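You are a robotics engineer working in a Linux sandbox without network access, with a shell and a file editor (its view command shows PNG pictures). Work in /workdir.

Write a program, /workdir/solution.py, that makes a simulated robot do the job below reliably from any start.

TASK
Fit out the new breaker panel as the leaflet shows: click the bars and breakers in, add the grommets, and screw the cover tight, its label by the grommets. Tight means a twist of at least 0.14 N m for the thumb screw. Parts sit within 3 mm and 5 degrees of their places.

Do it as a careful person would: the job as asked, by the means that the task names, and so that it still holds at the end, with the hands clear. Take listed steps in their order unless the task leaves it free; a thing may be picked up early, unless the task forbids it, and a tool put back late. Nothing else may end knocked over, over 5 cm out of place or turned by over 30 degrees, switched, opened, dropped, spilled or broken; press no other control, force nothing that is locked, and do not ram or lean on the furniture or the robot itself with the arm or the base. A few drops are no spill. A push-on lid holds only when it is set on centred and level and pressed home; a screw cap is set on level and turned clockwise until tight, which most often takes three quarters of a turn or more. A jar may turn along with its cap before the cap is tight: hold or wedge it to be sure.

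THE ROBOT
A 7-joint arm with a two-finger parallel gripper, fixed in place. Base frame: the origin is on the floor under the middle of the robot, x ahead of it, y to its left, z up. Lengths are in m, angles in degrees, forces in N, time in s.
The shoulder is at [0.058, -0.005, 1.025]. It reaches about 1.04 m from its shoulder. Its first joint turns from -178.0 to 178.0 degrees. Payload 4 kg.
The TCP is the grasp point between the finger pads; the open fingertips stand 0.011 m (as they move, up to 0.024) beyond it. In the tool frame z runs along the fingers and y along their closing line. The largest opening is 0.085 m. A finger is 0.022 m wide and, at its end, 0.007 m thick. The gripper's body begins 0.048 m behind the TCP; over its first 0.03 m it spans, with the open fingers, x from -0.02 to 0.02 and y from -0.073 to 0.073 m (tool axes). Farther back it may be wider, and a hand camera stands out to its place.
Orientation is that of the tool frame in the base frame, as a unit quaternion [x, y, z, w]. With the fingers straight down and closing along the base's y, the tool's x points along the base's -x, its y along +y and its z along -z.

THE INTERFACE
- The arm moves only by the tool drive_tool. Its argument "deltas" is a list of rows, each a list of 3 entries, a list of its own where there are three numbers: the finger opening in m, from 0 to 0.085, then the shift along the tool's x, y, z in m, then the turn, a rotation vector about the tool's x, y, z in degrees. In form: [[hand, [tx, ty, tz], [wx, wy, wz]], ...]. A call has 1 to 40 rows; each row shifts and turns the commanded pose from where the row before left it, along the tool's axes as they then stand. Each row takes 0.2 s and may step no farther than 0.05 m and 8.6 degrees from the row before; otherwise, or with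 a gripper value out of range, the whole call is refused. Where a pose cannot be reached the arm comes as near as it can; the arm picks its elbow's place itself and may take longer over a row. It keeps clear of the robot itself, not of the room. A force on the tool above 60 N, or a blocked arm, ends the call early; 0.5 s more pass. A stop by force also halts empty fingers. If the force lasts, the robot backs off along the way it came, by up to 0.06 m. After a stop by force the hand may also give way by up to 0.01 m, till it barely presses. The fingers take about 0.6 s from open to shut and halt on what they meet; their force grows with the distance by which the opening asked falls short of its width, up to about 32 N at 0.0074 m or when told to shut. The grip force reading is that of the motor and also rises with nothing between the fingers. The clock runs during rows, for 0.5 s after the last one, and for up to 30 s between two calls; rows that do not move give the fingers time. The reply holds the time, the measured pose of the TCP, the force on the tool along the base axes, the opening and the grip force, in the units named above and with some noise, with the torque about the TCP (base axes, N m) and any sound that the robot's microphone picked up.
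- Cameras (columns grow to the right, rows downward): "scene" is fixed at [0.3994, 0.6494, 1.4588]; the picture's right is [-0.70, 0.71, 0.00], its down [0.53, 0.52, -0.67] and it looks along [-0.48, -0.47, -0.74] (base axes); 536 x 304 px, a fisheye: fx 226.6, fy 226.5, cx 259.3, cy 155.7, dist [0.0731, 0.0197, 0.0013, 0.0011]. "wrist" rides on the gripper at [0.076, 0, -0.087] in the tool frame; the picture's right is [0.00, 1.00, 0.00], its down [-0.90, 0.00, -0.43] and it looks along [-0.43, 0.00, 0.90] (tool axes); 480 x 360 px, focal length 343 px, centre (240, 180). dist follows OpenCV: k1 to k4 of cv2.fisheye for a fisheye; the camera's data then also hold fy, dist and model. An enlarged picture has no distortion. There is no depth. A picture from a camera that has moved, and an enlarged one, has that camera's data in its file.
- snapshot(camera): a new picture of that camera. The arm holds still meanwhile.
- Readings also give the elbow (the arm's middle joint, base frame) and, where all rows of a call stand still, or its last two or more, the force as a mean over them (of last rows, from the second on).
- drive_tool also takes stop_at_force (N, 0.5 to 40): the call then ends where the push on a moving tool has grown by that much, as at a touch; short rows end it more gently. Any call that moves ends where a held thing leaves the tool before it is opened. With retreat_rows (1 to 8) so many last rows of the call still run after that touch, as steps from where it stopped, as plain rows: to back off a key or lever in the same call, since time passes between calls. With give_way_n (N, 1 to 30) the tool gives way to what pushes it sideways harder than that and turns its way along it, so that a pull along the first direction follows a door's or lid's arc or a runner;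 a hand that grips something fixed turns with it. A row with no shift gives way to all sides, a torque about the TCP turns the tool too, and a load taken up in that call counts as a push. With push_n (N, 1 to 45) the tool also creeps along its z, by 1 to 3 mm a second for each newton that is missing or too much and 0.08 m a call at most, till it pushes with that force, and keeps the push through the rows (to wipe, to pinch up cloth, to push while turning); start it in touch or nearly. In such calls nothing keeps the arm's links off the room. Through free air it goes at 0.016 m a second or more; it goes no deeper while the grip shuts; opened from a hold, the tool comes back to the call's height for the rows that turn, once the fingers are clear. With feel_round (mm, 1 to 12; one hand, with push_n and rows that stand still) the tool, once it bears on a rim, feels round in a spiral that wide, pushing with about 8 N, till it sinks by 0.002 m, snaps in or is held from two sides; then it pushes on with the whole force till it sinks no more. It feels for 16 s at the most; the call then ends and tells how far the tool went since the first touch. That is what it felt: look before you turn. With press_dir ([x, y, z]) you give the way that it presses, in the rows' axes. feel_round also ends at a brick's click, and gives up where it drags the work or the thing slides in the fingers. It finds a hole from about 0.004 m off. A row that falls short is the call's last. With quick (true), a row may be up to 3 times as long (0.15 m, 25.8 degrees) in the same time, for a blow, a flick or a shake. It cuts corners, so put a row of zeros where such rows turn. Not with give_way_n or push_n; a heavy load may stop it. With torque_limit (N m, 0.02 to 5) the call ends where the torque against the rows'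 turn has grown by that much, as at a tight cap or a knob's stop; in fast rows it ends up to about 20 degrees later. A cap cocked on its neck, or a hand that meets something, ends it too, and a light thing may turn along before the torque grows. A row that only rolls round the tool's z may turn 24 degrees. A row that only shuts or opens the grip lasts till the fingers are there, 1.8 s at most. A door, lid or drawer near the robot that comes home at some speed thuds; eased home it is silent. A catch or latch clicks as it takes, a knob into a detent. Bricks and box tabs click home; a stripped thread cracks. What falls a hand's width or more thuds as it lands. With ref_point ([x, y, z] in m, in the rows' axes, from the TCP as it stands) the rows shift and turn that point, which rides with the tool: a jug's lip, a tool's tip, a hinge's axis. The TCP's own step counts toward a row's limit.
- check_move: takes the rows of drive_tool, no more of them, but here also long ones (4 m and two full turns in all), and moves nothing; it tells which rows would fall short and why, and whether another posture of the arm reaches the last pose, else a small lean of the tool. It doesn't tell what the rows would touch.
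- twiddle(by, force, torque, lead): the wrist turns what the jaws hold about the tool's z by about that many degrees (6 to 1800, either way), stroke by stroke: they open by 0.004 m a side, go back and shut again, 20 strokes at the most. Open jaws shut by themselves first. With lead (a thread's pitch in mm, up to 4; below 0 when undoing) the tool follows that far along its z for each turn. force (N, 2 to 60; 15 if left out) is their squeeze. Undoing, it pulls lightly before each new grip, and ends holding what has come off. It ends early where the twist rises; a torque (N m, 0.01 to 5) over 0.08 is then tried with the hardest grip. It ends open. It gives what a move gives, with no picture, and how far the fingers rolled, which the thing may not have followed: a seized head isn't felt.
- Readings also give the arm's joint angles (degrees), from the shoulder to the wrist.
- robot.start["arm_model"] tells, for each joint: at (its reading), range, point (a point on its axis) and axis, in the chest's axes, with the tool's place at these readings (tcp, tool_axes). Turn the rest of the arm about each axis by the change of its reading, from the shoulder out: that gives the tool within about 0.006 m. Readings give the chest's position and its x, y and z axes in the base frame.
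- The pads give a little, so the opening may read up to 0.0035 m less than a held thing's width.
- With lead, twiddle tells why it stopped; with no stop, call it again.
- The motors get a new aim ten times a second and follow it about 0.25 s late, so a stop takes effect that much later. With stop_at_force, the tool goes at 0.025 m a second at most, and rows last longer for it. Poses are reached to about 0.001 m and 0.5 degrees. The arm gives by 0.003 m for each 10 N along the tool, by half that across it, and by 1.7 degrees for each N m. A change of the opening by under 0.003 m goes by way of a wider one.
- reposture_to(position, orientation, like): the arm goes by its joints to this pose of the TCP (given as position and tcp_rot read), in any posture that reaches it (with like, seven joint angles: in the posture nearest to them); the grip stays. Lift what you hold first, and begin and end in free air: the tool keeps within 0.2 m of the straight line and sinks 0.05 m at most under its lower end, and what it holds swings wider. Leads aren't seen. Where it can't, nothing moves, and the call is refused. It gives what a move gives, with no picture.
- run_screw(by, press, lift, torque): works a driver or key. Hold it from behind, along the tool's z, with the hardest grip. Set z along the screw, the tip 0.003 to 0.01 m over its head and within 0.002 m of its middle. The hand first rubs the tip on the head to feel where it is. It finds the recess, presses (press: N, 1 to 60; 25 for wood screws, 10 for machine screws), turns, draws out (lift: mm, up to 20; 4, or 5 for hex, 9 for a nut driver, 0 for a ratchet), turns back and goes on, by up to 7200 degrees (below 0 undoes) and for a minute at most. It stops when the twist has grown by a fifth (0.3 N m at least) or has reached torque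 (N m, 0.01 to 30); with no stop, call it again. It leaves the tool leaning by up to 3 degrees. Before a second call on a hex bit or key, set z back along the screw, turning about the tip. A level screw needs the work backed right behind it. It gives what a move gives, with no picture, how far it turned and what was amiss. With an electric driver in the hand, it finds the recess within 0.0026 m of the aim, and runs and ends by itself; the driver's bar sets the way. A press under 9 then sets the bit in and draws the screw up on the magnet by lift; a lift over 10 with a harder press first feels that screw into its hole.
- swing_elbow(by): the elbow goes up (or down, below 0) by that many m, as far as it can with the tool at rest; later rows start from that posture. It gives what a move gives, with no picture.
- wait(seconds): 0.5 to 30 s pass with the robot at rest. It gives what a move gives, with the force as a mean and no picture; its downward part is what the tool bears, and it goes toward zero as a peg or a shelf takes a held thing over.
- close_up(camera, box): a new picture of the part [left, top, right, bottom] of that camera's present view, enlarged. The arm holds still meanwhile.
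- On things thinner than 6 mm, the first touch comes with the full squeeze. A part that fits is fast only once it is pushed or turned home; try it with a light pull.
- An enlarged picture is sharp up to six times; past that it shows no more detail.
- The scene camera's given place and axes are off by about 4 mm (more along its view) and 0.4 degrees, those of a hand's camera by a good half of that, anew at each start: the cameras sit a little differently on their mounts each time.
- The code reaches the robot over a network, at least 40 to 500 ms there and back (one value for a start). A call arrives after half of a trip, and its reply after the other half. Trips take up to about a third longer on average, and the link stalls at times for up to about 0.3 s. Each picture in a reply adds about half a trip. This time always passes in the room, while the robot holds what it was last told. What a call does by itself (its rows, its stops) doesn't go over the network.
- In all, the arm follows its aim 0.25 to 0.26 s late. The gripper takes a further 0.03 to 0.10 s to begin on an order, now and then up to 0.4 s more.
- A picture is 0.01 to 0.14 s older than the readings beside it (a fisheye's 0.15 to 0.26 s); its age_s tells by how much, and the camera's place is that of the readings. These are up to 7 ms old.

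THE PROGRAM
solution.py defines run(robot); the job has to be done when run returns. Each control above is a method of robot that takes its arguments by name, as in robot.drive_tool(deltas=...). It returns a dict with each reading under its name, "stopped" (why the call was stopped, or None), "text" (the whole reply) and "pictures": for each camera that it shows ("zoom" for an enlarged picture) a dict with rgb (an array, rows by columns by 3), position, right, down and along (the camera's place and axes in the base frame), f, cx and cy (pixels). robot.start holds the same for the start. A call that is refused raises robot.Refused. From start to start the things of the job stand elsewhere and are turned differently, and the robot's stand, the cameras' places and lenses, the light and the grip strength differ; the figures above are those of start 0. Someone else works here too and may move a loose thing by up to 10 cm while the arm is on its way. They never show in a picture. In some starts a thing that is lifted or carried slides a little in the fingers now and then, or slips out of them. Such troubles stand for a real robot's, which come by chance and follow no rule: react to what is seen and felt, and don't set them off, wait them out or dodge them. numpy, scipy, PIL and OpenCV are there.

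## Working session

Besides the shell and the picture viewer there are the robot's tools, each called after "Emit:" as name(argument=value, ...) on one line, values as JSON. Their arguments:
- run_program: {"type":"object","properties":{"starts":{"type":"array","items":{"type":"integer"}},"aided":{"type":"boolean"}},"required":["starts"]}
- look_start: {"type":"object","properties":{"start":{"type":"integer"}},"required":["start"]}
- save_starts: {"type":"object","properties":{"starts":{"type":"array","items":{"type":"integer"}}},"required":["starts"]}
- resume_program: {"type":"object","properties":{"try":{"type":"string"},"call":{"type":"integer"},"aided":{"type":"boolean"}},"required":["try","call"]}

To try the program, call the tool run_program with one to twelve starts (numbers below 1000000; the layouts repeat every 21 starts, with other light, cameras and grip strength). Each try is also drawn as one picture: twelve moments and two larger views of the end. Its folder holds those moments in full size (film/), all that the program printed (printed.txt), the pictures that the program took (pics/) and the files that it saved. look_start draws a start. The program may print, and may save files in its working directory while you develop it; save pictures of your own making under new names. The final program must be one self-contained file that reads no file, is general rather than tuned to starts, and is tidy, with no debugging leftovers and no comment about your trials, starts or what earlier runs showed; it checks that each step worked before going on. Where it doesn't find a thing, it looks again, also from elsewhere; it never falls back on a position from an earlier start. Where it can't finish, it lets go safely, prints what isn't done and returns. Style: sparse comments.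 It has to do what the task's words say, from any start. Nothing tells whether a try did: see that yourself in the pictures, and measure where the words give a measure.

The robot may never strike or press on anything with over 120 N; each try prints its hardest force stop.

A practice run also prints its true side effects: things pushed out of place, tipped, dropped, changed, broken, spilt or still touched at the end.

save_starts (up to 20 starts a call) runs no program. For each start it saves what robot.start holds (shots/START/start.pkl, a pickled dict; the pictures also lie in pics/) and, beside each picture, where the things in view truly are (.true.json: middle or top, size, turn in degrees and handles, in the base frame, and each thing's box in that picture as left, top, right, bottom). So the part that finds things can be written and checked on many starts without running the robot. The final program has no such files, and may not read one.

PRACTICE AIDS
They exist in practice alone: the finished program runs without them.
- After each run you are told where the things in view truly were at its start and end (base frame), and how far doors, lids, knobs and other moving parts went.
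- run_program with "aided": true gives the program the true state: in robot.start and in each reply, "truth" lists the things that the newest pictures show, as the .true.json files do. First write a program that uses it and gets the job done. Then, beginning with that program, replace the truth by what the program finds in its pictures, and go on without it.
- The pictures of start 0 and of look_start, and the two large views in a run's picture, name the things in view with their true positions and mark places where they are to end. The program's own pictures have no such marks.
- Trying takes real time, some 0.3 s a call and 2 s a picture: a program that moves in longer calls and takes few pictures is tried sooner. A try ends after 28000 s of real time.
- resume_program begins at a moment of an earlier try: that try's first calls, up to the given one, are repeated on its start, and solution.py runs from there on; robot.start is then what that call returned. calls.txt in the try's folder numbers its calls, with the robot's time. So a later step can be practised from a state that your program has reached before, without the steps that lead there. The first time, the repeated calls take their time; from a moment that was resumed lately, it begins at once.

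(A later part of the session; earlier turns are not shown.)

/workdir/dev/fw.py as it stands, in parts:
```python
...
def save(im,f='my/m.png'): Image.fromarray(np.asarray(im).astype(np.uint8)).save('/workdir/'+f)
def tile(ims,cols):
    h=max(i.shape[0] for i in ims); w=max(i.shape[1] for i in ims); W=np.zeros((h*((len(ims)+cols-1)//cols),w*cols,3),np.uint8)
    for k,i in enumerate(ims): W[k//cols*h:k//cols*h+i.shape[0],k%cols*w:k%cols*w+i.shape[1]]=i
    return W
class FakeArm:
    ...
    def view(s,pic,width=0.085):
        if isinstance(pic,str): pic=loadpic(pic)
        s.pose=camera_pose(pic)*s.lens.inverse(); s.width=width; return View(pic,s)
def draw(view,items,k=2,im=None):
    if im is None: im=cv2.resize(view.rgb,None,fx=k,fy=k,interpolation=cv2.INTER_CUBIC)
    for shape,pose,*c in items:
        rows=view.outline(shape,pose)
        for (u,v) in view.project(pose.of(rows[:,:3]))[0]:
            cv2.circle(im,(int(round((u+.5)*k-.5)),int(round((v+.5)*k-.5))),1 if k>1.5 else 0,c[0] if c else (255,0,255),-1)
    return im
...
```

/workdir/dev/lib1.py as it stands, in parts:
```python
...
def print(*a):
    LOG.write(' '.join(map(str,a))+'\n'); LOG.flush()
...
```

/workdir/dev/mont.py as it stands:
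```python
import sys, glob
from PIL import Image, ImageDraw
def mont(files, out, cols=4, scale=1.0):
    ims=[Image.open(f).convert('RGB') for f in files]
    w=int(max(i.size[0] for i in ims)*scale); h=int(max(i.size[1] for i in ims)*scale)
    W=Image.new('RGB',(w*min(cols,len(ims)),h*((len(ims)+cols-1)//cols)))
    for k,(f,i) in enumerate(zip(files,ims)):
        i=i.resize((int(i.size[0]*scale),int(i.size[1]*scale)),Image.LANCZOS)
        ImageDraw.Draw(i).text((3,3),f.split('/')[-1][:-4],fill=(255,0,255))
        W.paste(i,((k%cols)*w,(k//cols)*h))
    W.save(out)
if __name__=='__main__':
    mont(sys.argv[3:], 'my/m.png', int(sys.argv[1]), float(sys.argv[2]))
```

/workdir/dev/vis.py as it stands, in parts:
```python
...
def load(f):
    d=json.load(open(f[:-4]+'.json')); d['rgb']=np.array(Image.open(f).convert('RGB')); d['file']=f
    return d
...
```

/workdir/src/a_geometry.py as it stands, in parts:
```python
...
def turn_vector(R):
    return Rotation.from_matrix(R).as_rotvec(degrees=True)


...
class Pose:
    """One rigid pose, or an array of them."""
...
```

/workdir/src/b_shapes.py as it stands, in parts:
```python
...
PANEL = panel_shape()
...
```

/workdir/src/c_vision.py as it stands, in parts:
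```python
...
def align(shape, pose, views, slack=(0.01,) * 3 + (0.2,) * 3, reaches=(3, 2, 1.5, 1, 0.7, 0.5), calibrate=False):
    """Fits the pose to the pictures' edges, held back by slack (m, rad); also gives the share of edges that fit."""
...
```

View /workdir/my/m.png

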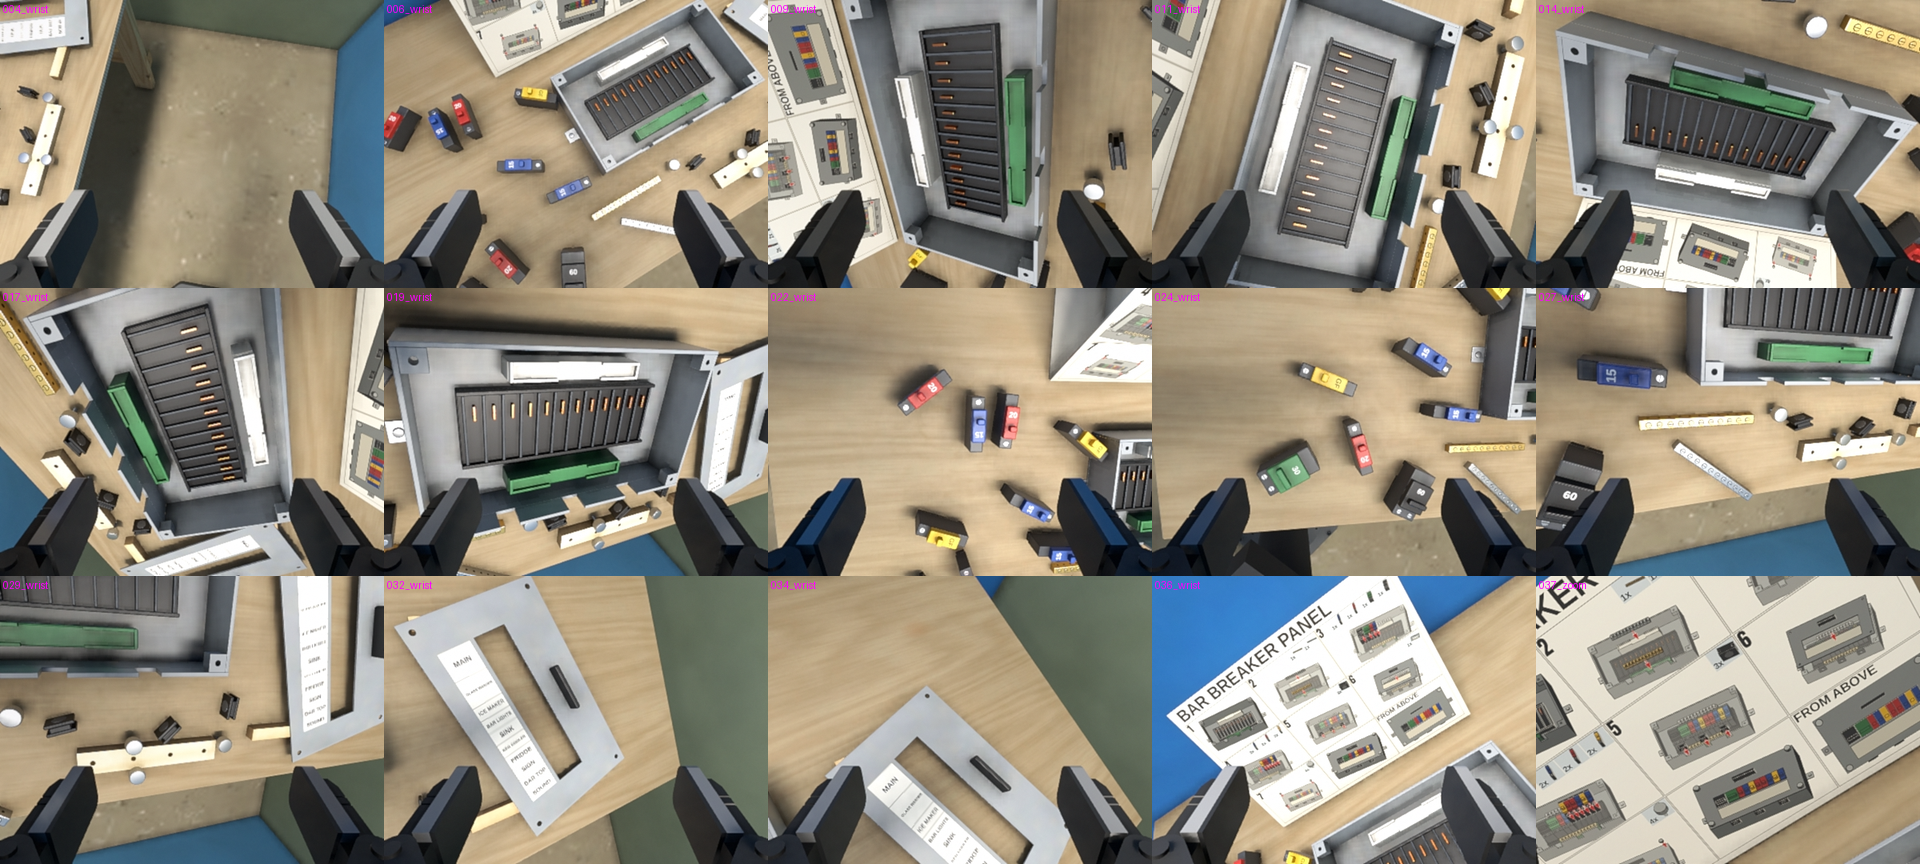

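Emit:
run_program(starts=[24,25,26,28,30,31,32,35,40], aided=true)

```text
start 24: the program ran to its end; ended at 53 s after 29 calls; force stops 0; side effects: none; picture: runs/012_start24/film.png
truly, at the start (base frame, m): cable grommet middle [0.342, -0.446, 0.752], turned -159.0 degrees; cable grommet middle [0.406, -0.466, 0.752], turned -179.0 degrees; panel cover middle [0.432, -0.836, 0.763], turned 79.0 degrees; neutral bar middle [0.329, -0.331, 0.748], turned 49.0 degrees; ground bar middle [0.427, -0.296, 0.748], turned -98.0 degrees; main breaker middle [0.343, -0.192, 0.775], turned -52.0 degrees; double breaker middle [0.337, -0.065, 0.775], turned 149.0 degrees; breaker middle [0.713, -0.238, 0.775], turned -115.0 degrees; breaker middle [0.513, -0.233, 0.775], turned 149.0 degrees; breaker middle [0.449, -0.014, 0.775], turned -151.0 degrees; breaker middle [0.503, -0.116, 0.775], turned -85.0 degrees; breaker middle [0.563, 0.047, 0.775], turned -60.0 degrees; breaker middle [0.648, -0.058, 0.775], turned 131.0 degrees; breaker middle [0.62, -0.169, 0.775], turned -62.0 degrees; breaker middle [0.441, -0.164, 0.775], turned -92.0 degrees; thumb screw middle [0.373, -0.523, 0.754], turned -154.0 degrees
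truly, at the end (base frame, m): cable grommet middle [0.342, -0.446, 0.752], turned -159.0 degrees; cable grommet middle [0.406, -0.466, 0.752], turned -179.0 degrees; panel cover middle [0.432, -0.836, 0.763], turned 79.0 degrees; neutral bar middle [0.329, -0.331, 0.748], turned 49.0 degrees; ground bar middle [0.427, -0.296, 0.748], turned -98.0 degrees; main breaker middle [0.343, -0.192, 0.775], turned -52.0 degrees; double breaker middle [0.337, -0.065, 0.775], turned 149.0 degrees; breaker middle [0.713, -0.238, 0.775], turned -115.0 degrees; breaker middle [0.513, -0.233, 0.775], turned 149.0 degrees; breaker middle [0.449, -0.014, 0.775], turned -151.0 degrees; breaker middle [0.503, -0.116, 0.775], turned -85.0 degrees; breaker middle [0.563, 0.047, 0.775], turned -60.0 degrees; breaker middle [0.648, -0.058, 0.775], turned 131.0 degrees; breaker middle [0.62, -0.169, 0.775], turned -62.0 degrees; breaker middle [0.441, -0.164, 0.775], turned -92.0 degrees; leaflet middle [0.744, -0.587, 0.873], turned -88.0 degrees
panel [ 0.5392 -0.4525  0.7401] -90.26 [-1.1 -1.1  0.7] [-0.19  0.01  0.05]

start 25: the program ran to its end; ended at 66 s after 33 calls; force stops 0; side effects: none; picture: runs/012_start25/film.png
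truly, at the start (base frame, m): cable grommet middle [0.586, 0.05, 0.752], turned -62.0 degrees; cable grommet middle [0.644, 0.01, 0.752], turned -37.0 degrees; cable grommet middle [0.678, -0.071, 0.752], turned 3.0 degrees; panel cover middle [0.913, -0.134, 0.77], turned 89.0 degrees; neutral bar middle [0.422, 0.069, 0.748], turned -38.0 degrees; ground bar middle [0.508, 0.115, 0.748], turned -61.0 degrees; main breaker middle [0.365, 0.235, 0.775], turned 111.0 degrees; double breaker middle [0.238, 0.361, 0.775], turned -148.0 degrees; breaker middle [0.511, 0.358, 0.775], turned 131.0 degrees; breaker middle [0.52, 0.299, 0.775], turned 128.0 degrees; breaker middle [0.312, 0.423, 0.775], turned -5.0 degrees; breaker middle [0.381, 0.39, 0.775], turned -32.0 degrees; breaker middle [0.461, 0.552, 0.775], turned 128.0 degrees; breaker middle [0.647, 0.561, 0.775], turned -98.0 degrees; breaker middle [0.621, 0.365, 0.775], turned -48.0 degrees; breaker middle [0.47, 0.405, 0.775], turned -44.0 degrees
truly, at the end (base frame, m): cable grommet middle [0.586, 0.05, 0.752], turned -62.0 degrees; cable grommet middle [0.644, 0.01, 0.752], turned -37.0 degrees; cable grommet middle [0.678, -0.071, 0.752], turned 3.0 degrees; panel cover middle [0.913, -0.134, 0.77], turned 89.0 degrees; neutral bar middle [0.422, 0.069, 0.748], turned -38.0 degrees; ground bar middle [0.508, 0.115, 0.748], turned -61.0 degrees; main breaker middle [0.365, 0.235, 0.775], turned 111.0 degrees; double breaker middle [0.238, 0.361, 0.775], turned -148.0 degrees; breaker middle [0.511, 0.358, 0.775], turned 131.0 degrees; breaker middle [0.52, 0.299, 0.775], turned 128.0 degrees; breaker middle [0.312, 0.423, 0.775], turned -5.0 degrees; breaker middle [0.381, 0.39, 0.775], turned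 -32.0 degrees; breaker middle [0.461, 0.552, 0.775], turned 128.0 degrees; breaker middle [0.647, 0.561, 0.775], turned -98.0 degrees; breaker middle [0.621, 0.365, 0.775], turned -48.0 degrees; breaker middle [0.47, 0.405, 0.775], turned -44.0 degrees
panel [0.664  0.1638 0.7429] -44.93 [-2.   1.8  0.4] [0.13 0.08 0.02]

start 26: the program ran to its end; ended at 53 s after 29 calls; force stops 0; side effects: none; picture: runs/012_start26/film.png
truly, at the start (base frame, m): cable grommet middle [0.542, 0.046, 0.752], turned -30.0 degrees; panel cover middle [0.845, -0.095, 0.77], turned 45.0 degrees; neutral bar middle [0.412, 0.146, 0.748], turned -43.0 degrees; ground bar middle [0.479, 0.143, 0.748], turned 132.0 degrees; main breaker middle [0.354, 0.276, 0.775], turned -131.0 degrees; double breaker middle [0.217, 0.353, 0.775], turned -40.0 degrees; breaker middle [0.541, 0.486, 0.775], turned -121.0 degrees; breaker middle [0.472, 0.284, 0.775], turned -18.0 degrees; breaker middle [0.385, 0.549, 0.775], turned 79.0 degrees; breaker middle [0.311, 0.344, 0.775], turned -32.0 degrees; breaker middle [0.507, 0.414, 0.775], turned 107.0 degrees; breaker middle [0.413, 0.464, 0.775], turned -28.0 degrees; breaker middle [0.63, 0.375, 0.775], turned -126.0 degrees; breaker middle [0.399, 0.356, 0.775], turned -35.0 degrees; thumb screw middle [0.445, 0.053, 0.754], turned -44.0 degrees
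truly, at the end (base frame, m): cable grommet middle [0.542, 0.046, 0.752], turned -30.0 degrees; panel cover middle [0.845, -0.095, 0.77], turned 45.0 degrees; neutral bar middle [0.412, 0.146, 0.748], turned -43.0 degrees; ground bar middle [0.479, 0.143, 0.748], turned 132.0 degrees; main breaker middle [0.354, 0.276, 0.775], turned -131.0 degrees; double breaker middle [0.217, 0.353, 0.775], turned -40.0 degrees; breaker middle [0.541, 0.486, 0.775], turned -121.0 degrees; breaker middle [0.472, 0.284, 0.775], turned -18.0 degrees; breaker middle [0.385, 0.549, 0.775], turned 79.0 degrees; breaker middle [0.311, 0.344, 0.775], turned -32.0 degrees; breaker middle [0.507, 0.414, 0.775], turned 107.0 degrees; breaker middle [0.413, 0.464, 0.775], turned -28.0 degrees; breaker middle [0.63, 0.375, 0.775], turned -126.0 degrees; breaker middle [0.399, 0.356, 0.775], turned -35.0 degrees; leaflet middle [0.848, 0.386, 0.873], turned -46.0 degrees
panel [0.6652 0.1696 0.7406] -44.96 [-0.1  1.4  1.3] [0.1  0.06 0.12]

start 28: the program ran to its end; ended at 58 s after 32 calls; force stops 0; side effects: none; picture: runs/012_start28/film.png
truly, at the start (base frame, m): cable grommet middle [0.381, -0.463, 0.752], turned -130.0 degrees; cable grommet middle [0.402, -0.524, 0.752], turned 72.0 degrees; cable grommet middle [0.404, -0.611, 0.752], turned 33.0 degrees; panel cover middle [0.503, -0.847, 0.752], turned -83.0 degrees; neutral bar middle [0.352, -0.345, 0.748], turned -89.0 degrees; ground bar middle [0.407, -0.359, 0.748], turned -100.0 degrees; main breaker middle [0.332, -0.179, 0.775], turned 167.0 degrees; double breaker middle [0.386, -0.082, 0.775], turned -89.0 degrees; breaker middle [0.704, -0.194, 0.775], turned -92.0 degrees; breaker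 middle [0.457, -0.231, 0.775], turned -55.0 degrees; breaker middle [0.473, -0.007, 0.775], turned -118.0 degrees; breaker middle [0.57, -0.124, 0.775], turned -10.0 degrees; breaker middle [0.692, -0.004, 0.775], turned 133.0 degrees; breaker middle [0.648, -0.107, 0.775], turned -122.0 degrees; breaker middle [0.647, -0.276, 0.775], turned -148.0 degrees; breaker middle [0.437, -0.134, 0.775], turned -92.0 degrees
truly, at the end (base frame, m): cable grommet middle [0.381, -0.463, 0.752], turned -130.0 degrees; cable grommet middle [0.402, -0.524, 0.752], turned 72.0 degrees; cable grommet middle [0.404, -0.611, 0.752], turned 33.0 degrees; panel cover middle [0.503, -0.847, 0.752], turned -83.0 degrees; neutral bar middle [0.352, -0.345, 0.748], turned -89.0 degrees; ground bar middle [0.407, -0.359, 0.748], turned -100.0 degrees; breaker middle [0.704, -0.194, 0.775], turned -92.0 degrees; breaker middle [0.473, -0.007, 0.775], turned -118.0 degrees; breaker middle [0.692, -0.004, 0.775], turned 133.0 degrees; breaker middle [0.648, -0.107, 0.775], turned -122.0 degrees; breaker middle [0.647, -0.276, 0.775], turned -148.0 degrees; thumb screw middle [0.306, -0.393, 0.754], turned -63.0 degrees; thumb screw middle [0.296, -0.433, 0.754], turned 68.0 degrees; thumb screw middle [0.299, -0.522, 0.754], turned -73.0 degrees; thumb screw middle [0.32, -0.734, 0.754], turned -28.0 degrees; leaflet middle [0.813, -0.512, 0.873], turned -85.0 degrees
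panel [ 0.5391 -0.4479  0.7385] -89.93 [-0.3 -1.4  0.8] [-0.14  0.2  -0.06]

start 30: the program ran to its end; ended at 51 s after 29 calls; force stops 0; side effects: none; picture: runs/012_start30/film.png
truly, at the start (base frame, m): cable grommet middle [0.675, 0.101, 0.752], turned -160.0 degrees; cable grommet middle [0.705, 0.062, 0.752], turned -98.0 degrees; cable grommet middle [0.741, 0.018, 0.752], turned -76.0 degrees; panel cover middle [0.916, 0.013, 0.77], turned -136.0 degrees; neutral bar middle [0.499, 0.173, 0.748], turned -47.0 degrees; ground bar middle [0.594, 0.215, 0.748], turned -36.0 degrees; main breaker middle [0.414, 0.315, 0.775], turned -48.0 degrees; double breaker middle [0.351, 0.383, 0.775], turned -82.0 degrees; breaker middle [0.574, 0.531, 0.775], turned 76.0 degrees; breaker middle [0.507, 0.278, 0.775], turned -43.0 degrees; breaker middle [0.282, 0.465, 0.775], turned -145.0 degrees; breaker middle [0.432, 0.466, 0.775], turned -60.0 degrees; breaker middle [0.402, 0.622, 0.775], turned -168.0 degrees; breaker middle [0.517, 0.5, 0.775], turned 33.0 degrees; breaker middle [0.6, 0.44, 0.775], turned 132.0 degrees; breaker middle [0.531, 0.363, 0.775], turned -36.0 degrees
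truly, at the end (base frame, m): cable grommet middle [0.675, 0.101, 0.752], turned -160.0 degrees; cable grommet middle [0.705, 0.062, 0.752], turned -98.0 degrees; cable grommet middle [0.741, 0.018, 0.752], turned -76.0 degrees; panel cover middle [0.916, 0.013, 0.77], turned -136.0 degrees; neutral bar middle [0.499, 0.173, 0.748], turned -47.0 degrees; ground bar middle [0.594, 0.215, 0.748], turned -36.0 degrees; main breaker middle [0.414, 0.315, 0.775], turned -48.0 degrees; double breaker middle [0.351, 0.383, 0.775], turned -82.0 degrees; breaker middle [0.574, 0.531, 0.775], turned 76.0 degrees; breaker middle [0.507, 0.278, 0.775], turned -43.0 degrees; breaker middle [0.282, 0.465, 0.775], turned -145.0 degrees; breaker middle [0.432, 0.466, 0.775], turned -60.0 degrees; breaker middle [0.402, 0.622, 0.775], turned -168.0 degrees; breaker middle [0.517, 0.5, 0.775], turned 33.0 degrees; breaker middle [0.6, 0.44, 0.775], turned 132.0 degrees; breaker middle [0.531, 0.363, 0.775], turned -36.0 degrees
panel [0.7364 0.2388 0.7359] -44.85 [-0.6 -0.1 -0.9] [ 0.04 -0.05  0.05]

start 31: the program ran to its end; ended at 50 s after 29 calls; force stops 0; side effects: none; picture: runs/012_start31/film.png
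truly, at the start (base frame, m): cable grommet middle [0.338, -0.343, 0.752], turned -170.0 degrees; cable grommet middle [0.378, -0.47, 0.752], turned 59.0 degrees; cable grommet middle [0.376, -0.558, 0.752], turned -66.0 degrees; panel cover middle [0.449, -0.732, 0.77], turned -2.0 degrees; neutral bar middle [0.3, -0.267, 0.748], turned -90.0 degrees; ground bar middle [0.361, -0.245, 0.748], turned -91.0 degrees; main breaker middle [0.329, -0.113, 0.775], turned 139.0 degrees; double breaker middle [0.29, 0.103, 0.775], turned -20.0 degrees; breaker middle [0.527, -0.03, 0.775], turned -93.0 degrees; breaker middle [0.476, -0.129, 0.775], turned -78.0 degrees; breaker middle [0.383, 0.06, 0.775], turned 11.0 degrees; breaker middle [0.283, -0.027, 0.775], turned -97.0 degrees; breaker middle [0.456, 0.038, 0.775], turned 133.0 degrees; breaker middle [0.658, -0.008, 0.775], turned 155.0 degrees; breaker middle [0.618, -0.099, 0.775], turned -52.0 degrees; breaker middle [0.404, -0.03, 0.775], turned 107.0 degrees
truly, at the end (base frame, m): cable grommet middle [0.338, -0.343, 0.752], turned -170.0 degrees; panel cover middle [0.449, -0.732, 0.77], turned -2.0 degrees; neutral bar middle [0.3, -0.267, 0.748], turned -90.0 degrees; ground bar middle [0.361, -0.245, 0.748], turned -91.0 degrees; main breaker middle [0.329, -0.113, 0.775], turned 139.0 degrees; double breaker middle [0.29, 0.103, 0.775], turned -20.0 degrees; breaker middle [0.527, -0.03, 0.775], turned -93.0 degrees; breaker middle [0.476, -0.129, 0.775], turned -78.0 degrees; breaker middle [0.383, 0.06, 0.775], turned 11.0 degrees; breaker middle [0.283, -0.027, 0.775], turned -97.0 degrees; breaker middle [0.456, 0.038, 0.775], turned 133.0 degrees; breaker middle [0.658, -0.008, 0.775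], turned 155.0 degrees; breaker middle [0.618, -0.099, 0.775], turned -52.0 degrees; breaker middle [0.404, -0.03, 0.775], turned 107.0 degrees; leaflet middle [0.779, -0.33, 0.873], turned -89.0 degrees
panel [ 0.4918 -0.351   0.7393] -89.56 [-0.7 -0.   0.2] [-0.15  0.14 -0.02]

start 32: the program ran to its end; ended at 62 s after 31 calls; force stops 0; side effects: none; picture: runs/012_start32/film.png
truly, at the start (base frame, m): cable grommet middle [0.676, 0.037, 0.752], turned -45.0 degrees; cable grommet middle [0.881, -0.02, 0.752], turned -32.0 degrees; cable grommet middle [0.765, -0.083, 0.752], turned -166.0 degrees; panel cover middle [0.993, -0.17, 0.77], turned 68.0 degrees; neutral bar middle [0.533, 0.047, 0.748], turned 116.0 degrees; ground bar middle [0.569, 0.104, 0.748], turned -35.0 degrees; main breaker middle [0.4, 0.231, 0.775], turned 112.0 degrees; double breaker middle [0.308, 0.35, 0.775], turned 35.0 degrees; breaker middle [0.605, 0.393, 0.775], turned -63.0 degrees; breaker middle [0.558, 0.259, 0.775], turned -22.0 degrees; breaker middle [0.427, 0.355, 0.775], turned 142.0 degrees; breaker middle [0.48, 0.334, 0.775], turned -62.0 degrees; breaker middle [0.472, 0.432, 0.775], turned 80.0 degrees; breaker middle [0.564, 0.46, 0.775], turned -153.0 degrees; breaker middle [0.677, 0.322, 0.775], turned 67.0 degrees; breaker middle [0.505, 0.286, 0.775], turned -51.0 degrees
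truly, at the end (base frame, m): cable grommet middle [0.676, 0.037, 0.752], turned -45.0 degrees; cable grommet middle [0.881, -0.02, 0.752], turned -32.0 degrees; cable grommet middle [0.765, -0.083, 0.752], turned -166.0 degrees; panel cover middle [0.993, -0.17, 0.77], turned 68.0 degrees; neutral bar middle [0.533, 0.047, 0.748], turned 116.0 degrees; ground bar middle [0.569, 0.104, 0.748], turned -35.0 degrees; main breaker middle [0.4, 0.231, 0.775], turned 112.0 degrees; double breaker middle [0.308, 0.35, 0.775], turned 35.0 degrees; breaker middle [0.605, 0.393, 0.775], turned -63.0 degrees; breaker middle [0.558, 0.259, 0.775], turned -22.0 degrees; breaker middle [0.427, 0.355, 0.775], turned 142.0 degrees; breaker middle [0.48, 0.334, 0.775], turned -62.0 degrees; breaker middle [0.472, 0.432, 0.775], turned 80.0 degrees; breaker middle [0.564, 0.46, 0.775], turned -153.0 degrees; breaker middle [0.677, 0.322, 0.775], turned 67.0 degrees; breaker middle [0.505, 0.286, 0.775], turned -51.0 degrees
panel [0.7706 0.135  0.7403] -45.05 [-0.9  1.7 -2.4] [-0.05  0.03 -0.06]

start 35: the program ran to its end; ended at 48 s after 28 calls; force stops 0; side effects: none; picture: runs/012_start35/film.png
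truly, at the start (base frame, m): cable grommet middle [0.67, 0.013, 0.752], turned -36.0 degrees; cable grommet middle [0.695, -0.037, 0.752], turned -31.0 degrees; panel cover middle [1.017, -0.172, 0.765], turned -51.0 degrees; neutral bar middle [0.581, -0.092, 0.748], turned 134.0 degrees; ground bar middle [0.582, -0.008, 0.748], turned -28.0 degrees; main breaker middle [0.503, 0.119, 0.775], turned 137.0 degrees; double breaker middle [0.398, 0.159, 0.775], turned 7.0 degrees; breaker middle [0.623, 0.25, 0.775], turned -137.0 degrees; breaker middle [0.582, 0.162, 0.775], turned -113.0 degrees; breaker middle [0.341, 0.256, 0.775], turned -38.0 degrees; breaker middle [0.471, 0.262, 0.775], turned -51.0 degrees; breaker middle [0.507, 0.414, 0.775], turned -67.0 degrees; breaker middle [0.629, 0.392, 0.775], turned -74.0 degrees; breaker middle [0.691, 0.293, 0.775], turned 78.0 degrees; breaker middle [0.519, 0.23, 0.775], turned -31.0 degrees
truly, at the end (base frame, m): cable grommet middle [0.67, 0.013, 0.752], turned -36.0 degrees; cable grommet middle [0.695, -0.037, 0.752], turned -31.0 degrees; panel cover middle [1.017, -0.172, 0.765], turned -51.0 degrees; neutral bar middle [0.581, -0.092, 0.748], turned 134.0 degrees; ground bar middle [0.582, -0.008, 0.748], turned -28.0 degrees; main breaker middle [0.503, 0.119, 0.775], turned 137.0 degrees; double breaker middle [0.398, 0.159, 0.775], turned 7.0 degrees; breaker middle [0.623, 0.25, 0.775], turned -137.0 degrees; breaker middle [0.582, 0.162, 0.775], turned -113.0 degrees; breaker middle [0.341, 0.256, 0.775], turned -38.0 degrees; breaker middle [0.471, 0.262, 0.775], turned -51.0 degrees; breaker middle [0.507, 0.414, 0.775], turned -67.0 degrees; breaker middle [0.629, 0.392, 0.775],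 turned -74.0 degrees; breaker middle [0.691, 0.293, 0.775], turned 78.0 degrees; breaker middle [0.519, 0.23, 0.775], turned -31.0 degrees; leaflet middle [0.934, 0.275, 0.873], turned -49.0 degrees
panel [0.771  0.0663 0.7371] -45.01 [0.4 0.5 0.1] [0.06 0.11 0.04]

start 40: the program ran to its end; ended at 55 s after 31 calls; force stops 0; side effects: none; picture: runs/012_start40/film.png
truly, at the start (base frame, m): cable grommet middle [0.666, -0.017, 0.752], turned 49.0 degrees; cable grommet middle [0.7, -0.079, 0.752], turned 28.0 degrees; cable grommet middle [0.85, -0.081, 0.752], turned 148.0 degrees; panel cover middle [0.946, -0.227, 0.77], turned -143.0 degrees; neutral bar middle [0.558, -0.069, 0.748], turned -44.0 degrees; ground bar middle [0.537, 0.064, 0.748], turned -47.0 degrees; main breaker middle [0.386, 0.207, 0.775], turned -46.0 degrees; double breaker middle [0.342, 0.294, 0.775], turned 177.0 degrees; breaker middle [0.578, 0.336, 0.775], turned -42.0 degrees; breaker middle [0.521, 0.172, 0.775], turned 53.0 degrees; breaker middle [0.486, 0.464, 0.775], turned -34.0 degrees; breaker middle [0.486, 0.327, 0.775], turned -57.0 degrees; breaker middle [0.468, 0.378, 0.775], turned -50.0 degrees; breaker middle [0.668, 0.485, 0.775], turned -117.0 degrees; breaker middle [0.685, 0.318, 0.775], turned -100.0 degrees; breaker middle [0.436, 0.185, 0.775], turned -46.0 degrees
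truly, at the end (base frame, m): cable grommet middle [0.666, -0.017, 0.752], turned 49.0 degrees; cable grommet middle [0.7, -0.079, 0.752], turned 28.0 degrees; panel cover middle [0.946, -0.227, 0.77], turned -143.0 degrees; neutral bar middle [0.558, -0.069, 0.748], turned -44.0 degrees; ground bar middle [0.537, 0.064, 0.748], turned -47.0 degrees; main breaker middle [0.386, 0.207, 0.775], turned -46.0 degrees; double breaker middle [0.342, 0.294, 0.775], turned 177.0 degrees; breaker middle [0.578, 0.336, 0.775], turned -42.0 degrees; breaker middle [0.521, 0.172, 0.775], turned 53.0 degrees; breaker middle [0.486, 0.464, 0.775], turned -34.0 degrees; breaker middle [0.486, 0.327, 0.775], turned -57.0 degrees; breaker middle [0.468, 0.378, 0.775], turned -50.0 degrees; breaker middle [0.668, 0.485, 0.775], turned -117.0 degrees; breaker middle [0.685, 0.318, 0.775], turned -100.0 degrees; breaker middle [0.436, 0.185, 0.775], turned -46.0 degrees; leaflet middle [0.961, 0.277, 0.873], turned -47.0 degrees
panel [0.7353 0.0992 0.7403] -44.92 [-1.  -0.6  0.2] [ 0.13  0.08 -0.04]
```

```bash
cd /workdir; grep -h "calibrated" runs/012*/log.txt; grep -h "short\|stopped" runs/012*/log.txt; python3 dev/mont.py 5 0.8 runs/012*/pics/*zoom.png runs/011_start1/pics/*zoom.png
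```

```text
calibrated [ 0.53916056 -0.45247833  0.74007375] -90.25968318057299 [-1.08641983 -1.07719123  0.65124408] [-0.19486703  0.00721865  0.04685822] 6 3.5759132409999994
calibrated [0.66404072 0.1637548  0.74294924] -44.92891741571262 [-2.01106817  1.82751697  0.43630651] [0.12704574 0.07642756 0.02106221] 6 4.719239543
calibrated [0.66519744 0.16956685 0.74058852] -44.95993135884541 [-0.06319853  1.43003645  1.32094578] [0.1028884  0.05627825 0.12338837] 6 3.7383262900000003
calibrated [ 0.5390607  -0.44794176  0.73847468] -89.93458947646997 [-0.26435961 -1.39446616  0.75235272] [-0.14244992  0.19988988 -0.06310557] 6 3.6061368409999996
calibrated [0.73638471 0.23875378 0.73588146] -44.84605474462173 [-0.57122421 -0.11856118 -0.87068743] [ 0.03812864 -0.05174166  0.05495951] 6 3.5590006699999996
calibrated [ 0.49179775 -0.35102696  0.73934609] -89.56010407446684 [-0.65369104 -0.00113188  0.19385465] [-0.14603456  0.13702133 -0.01671715] 6 3.9012104159999996
calibrated [0.77060023 0.13502054 0.74029018] -45.04721238463139 [-0.92183363  1.71733013 -2.38065654] [-0.05323246  0.03411173 -0.06412776] 6 3.377885141
calibrated [0.77103811 0.06634819 0.73706898] -45.0104369040447 [0.42579957 0.47096379 0.13041569] [0.06098019 0.10694781 0.03743707] 6 3.3282352229999996
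calibrated [0.73533456 0.09920589 0.74031791] -44.92004836822144 [-0.95801765 -0.60015486  0.22681395] [ 0.12577623  0.07768588 -0.04280773] 6 4.027652933000001
```

View /workdir/my/m.png

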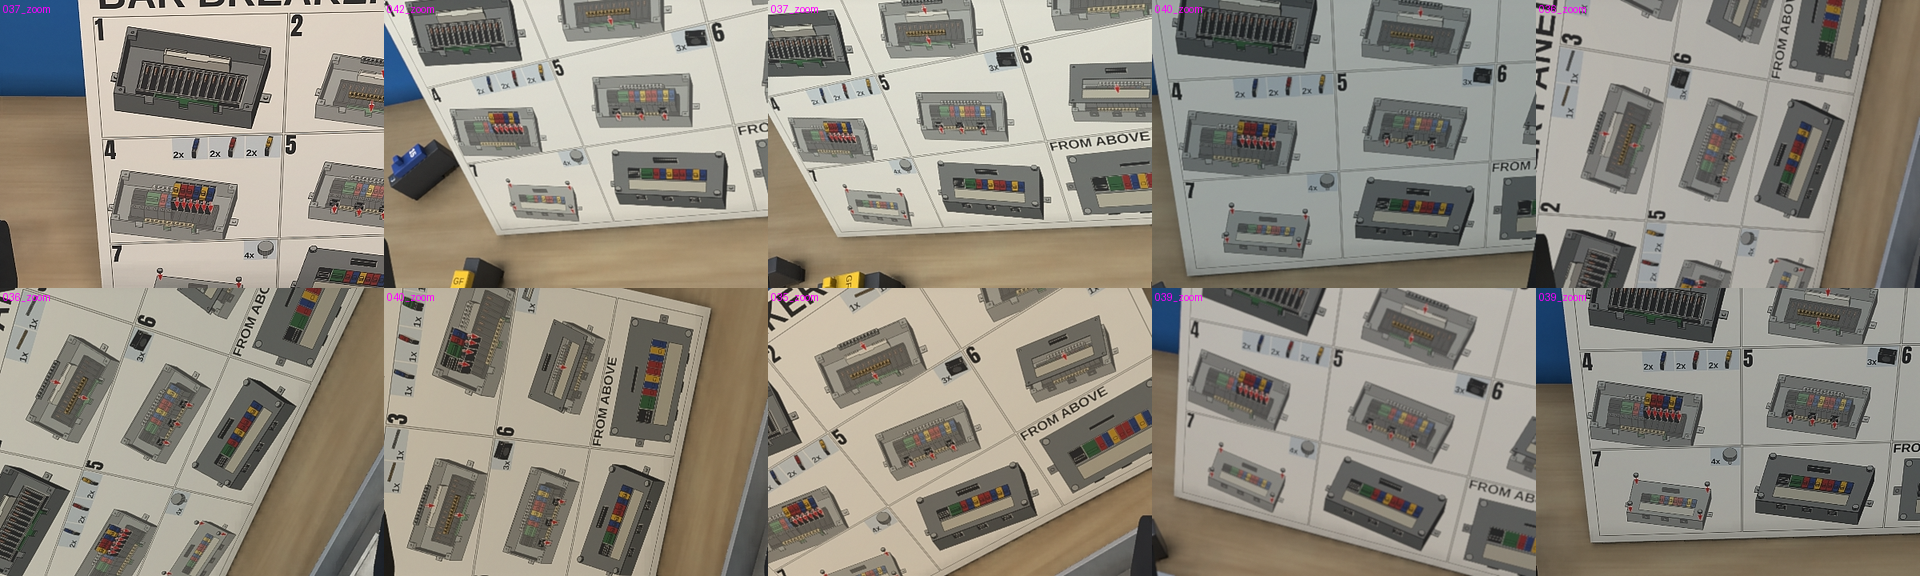

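```bash
cd /workdir; cat >> dev/fw.py <<'E'
RUNS=sorted(glob.glob('/workdir/runs/011_start*')+glob.glob('/workdir/runs/012_start*'))
def loadrun(r):
    a=FakeArm(); fs=sorted(glob.glob(r+'/pics/*_wrist.png'))[1:]
    c=pickle.load(open(r+'/cal.pkl','rb')); a.mount=Pose(*c['mount'])
    vs=[a.view(f) for f in fs[-13:]]
    a.tone=np.median([v.tone for v in vs[:6]],0); vs=[a.view(f) for f in fs[-13:]]
    return a,vs,Pose(*c['panel'])
E
cat > dev/t3.py <<'E'
from fw import *
np.set_printoptions(suppress=True,linewidth=200)
for r in RUNS:
    a,vs,P=loadrun(r); vs=vs[:6]
    P1,q1=align(PANEL,P,vs,(0.01,0.01,0.003,.002,.002,.1),(0.5,))
    P2=P
    for k in range(4): P2,q=align(PANEL,P2,vs,(0.01,0.01,0.003,.002,.002,.1),(3,2,1.5,1,1,.7,.5),True)
    print(r[-8:],P.p.round(4),round(P.yaw,2),round(q1,2),'->',P2.p.round(4),round(P2.yaw,2),round(q,2),(a.mount.p*1000).round(1),turn_vector(a.mount.R).round(2),[round(float(align(PANEL,P2,[v],(1e-6,)*6,(0.5,))[1]),2) for v in vs])
    if r.endswith('30'):
        save(tile([draw(v,[(PANEL,P2)],2) for v in vs[1:5]],2))
E
cd dev; python3 t3.py
```

```text
1_start0 [0.77   0.0637 0.7403] -44.85 0.79 -> [0.7701 0.0639 0.7403] -44.86 0.8 [-0.4 -1.   1. ] [ 0.11 -0.11 -0.15] [0.72, 0.81, 0.82, 0.84, 0.81, 0.82]
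1_start1 [ 0.5408 -0.4506  0.7403] -89.94 0.82 -> [ 0.5408 -0.4506  0.7403] -89.91 0.82 [-0.9  0.   2. ] [-0.16  0.15  0.1 ] [0.78, 0.82, 0.81, 0.85, 0.84, 0.81]
_start24 [ 0.5392 -0.4525  0.7401] -90.26 0.6 -> [ 0.5397 -0.45    0.7403] -90.31 0.82 [-2.5  2.2 -0.1] [ 0.07 -0.1   0.01] [0.8, 0.83, 0.82, 0.86, 0.83, 0.82]
_start25 [0.664  0.1638 0.7429] -44.93 0.55 -> [0.6653 0.1678 0.7398] -45.06 0.69 [-2.1  0.7  3.9] [ 0.18 -0.28  0.07] [0.77, 0.73, 0.65, 0.52, 0.67, 0.77]
_start26 [0.6652 0.1696 0.7406] -44.96 0.8 -> [0.6652 0.1696 0.7406] -45.0 0.8 [0.  1.5 1.4] [0.11 0.04 0.16] [0.76, 0.84, 0.79, 0.81, 0.81, 0.8]
_start28 [ 0.5391 -0.4479  0.7385] -89.93 0.65 -> [ 0.5389 -0.4501  0.7402] -90.06 0.79 [ 0.5 -0.1  0.2] [ 0.15  0.32 -0.01] [0.76, 0.81, 0.76, 0.84, 0.82, 0.78]
_start30 [0.7364 0.2388 0.7359] -44.85 0.56 -> [0.7362 0.2398 0.7367] -44.89 0.62 [-2.6 -2.8 -3.5] [-0.23  0.05  0.13] [0.79, 0.72, 0.47, 0.62, 0.45, 0.65]
_start31 [ 0.4918 -0.351   0.7393] -89.56 0.69 -> [ 0.4901 -0.3503  0.7403] -89.77 0.82 [ 1.7  0.6 -0.4] [-0.24 -0.04  0.18] [0.82, 0.84, 0.81, 0.8, 0.82, 0.84]
_start32 [0.7706 0.135  0.7403] -45.05 0.82 -> [0.7706 0.135  0.7403] -45.05 0.82 [-0.9  1.7 -2.3] [-0.05  0.03 -0.06] [0.77, 0.84, 0.83, 0.84, 0.81, 0.84]
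_start35 [0.771  0.0663 0.7371] -45.01 0.6 -> [0.771  0.0637 0.7401] -44.92 0.8 [ 2.5  0.1 -3.2] [-0.04  0.17 -0.11] [0.71, 0.82, 0.84, 0.81, 0.82, 0.79]
_start40 [0.7353 0.0992 0.7403] -44.92 0.77 -> [0.7353 0.0992 0.7403] -44.93 0.77 [-1.  -0.5  0.3] [ 0.15  0.08 -0.02] [0.68, 0.78, 0.79, 0.76, 0.82, 0.79]
```

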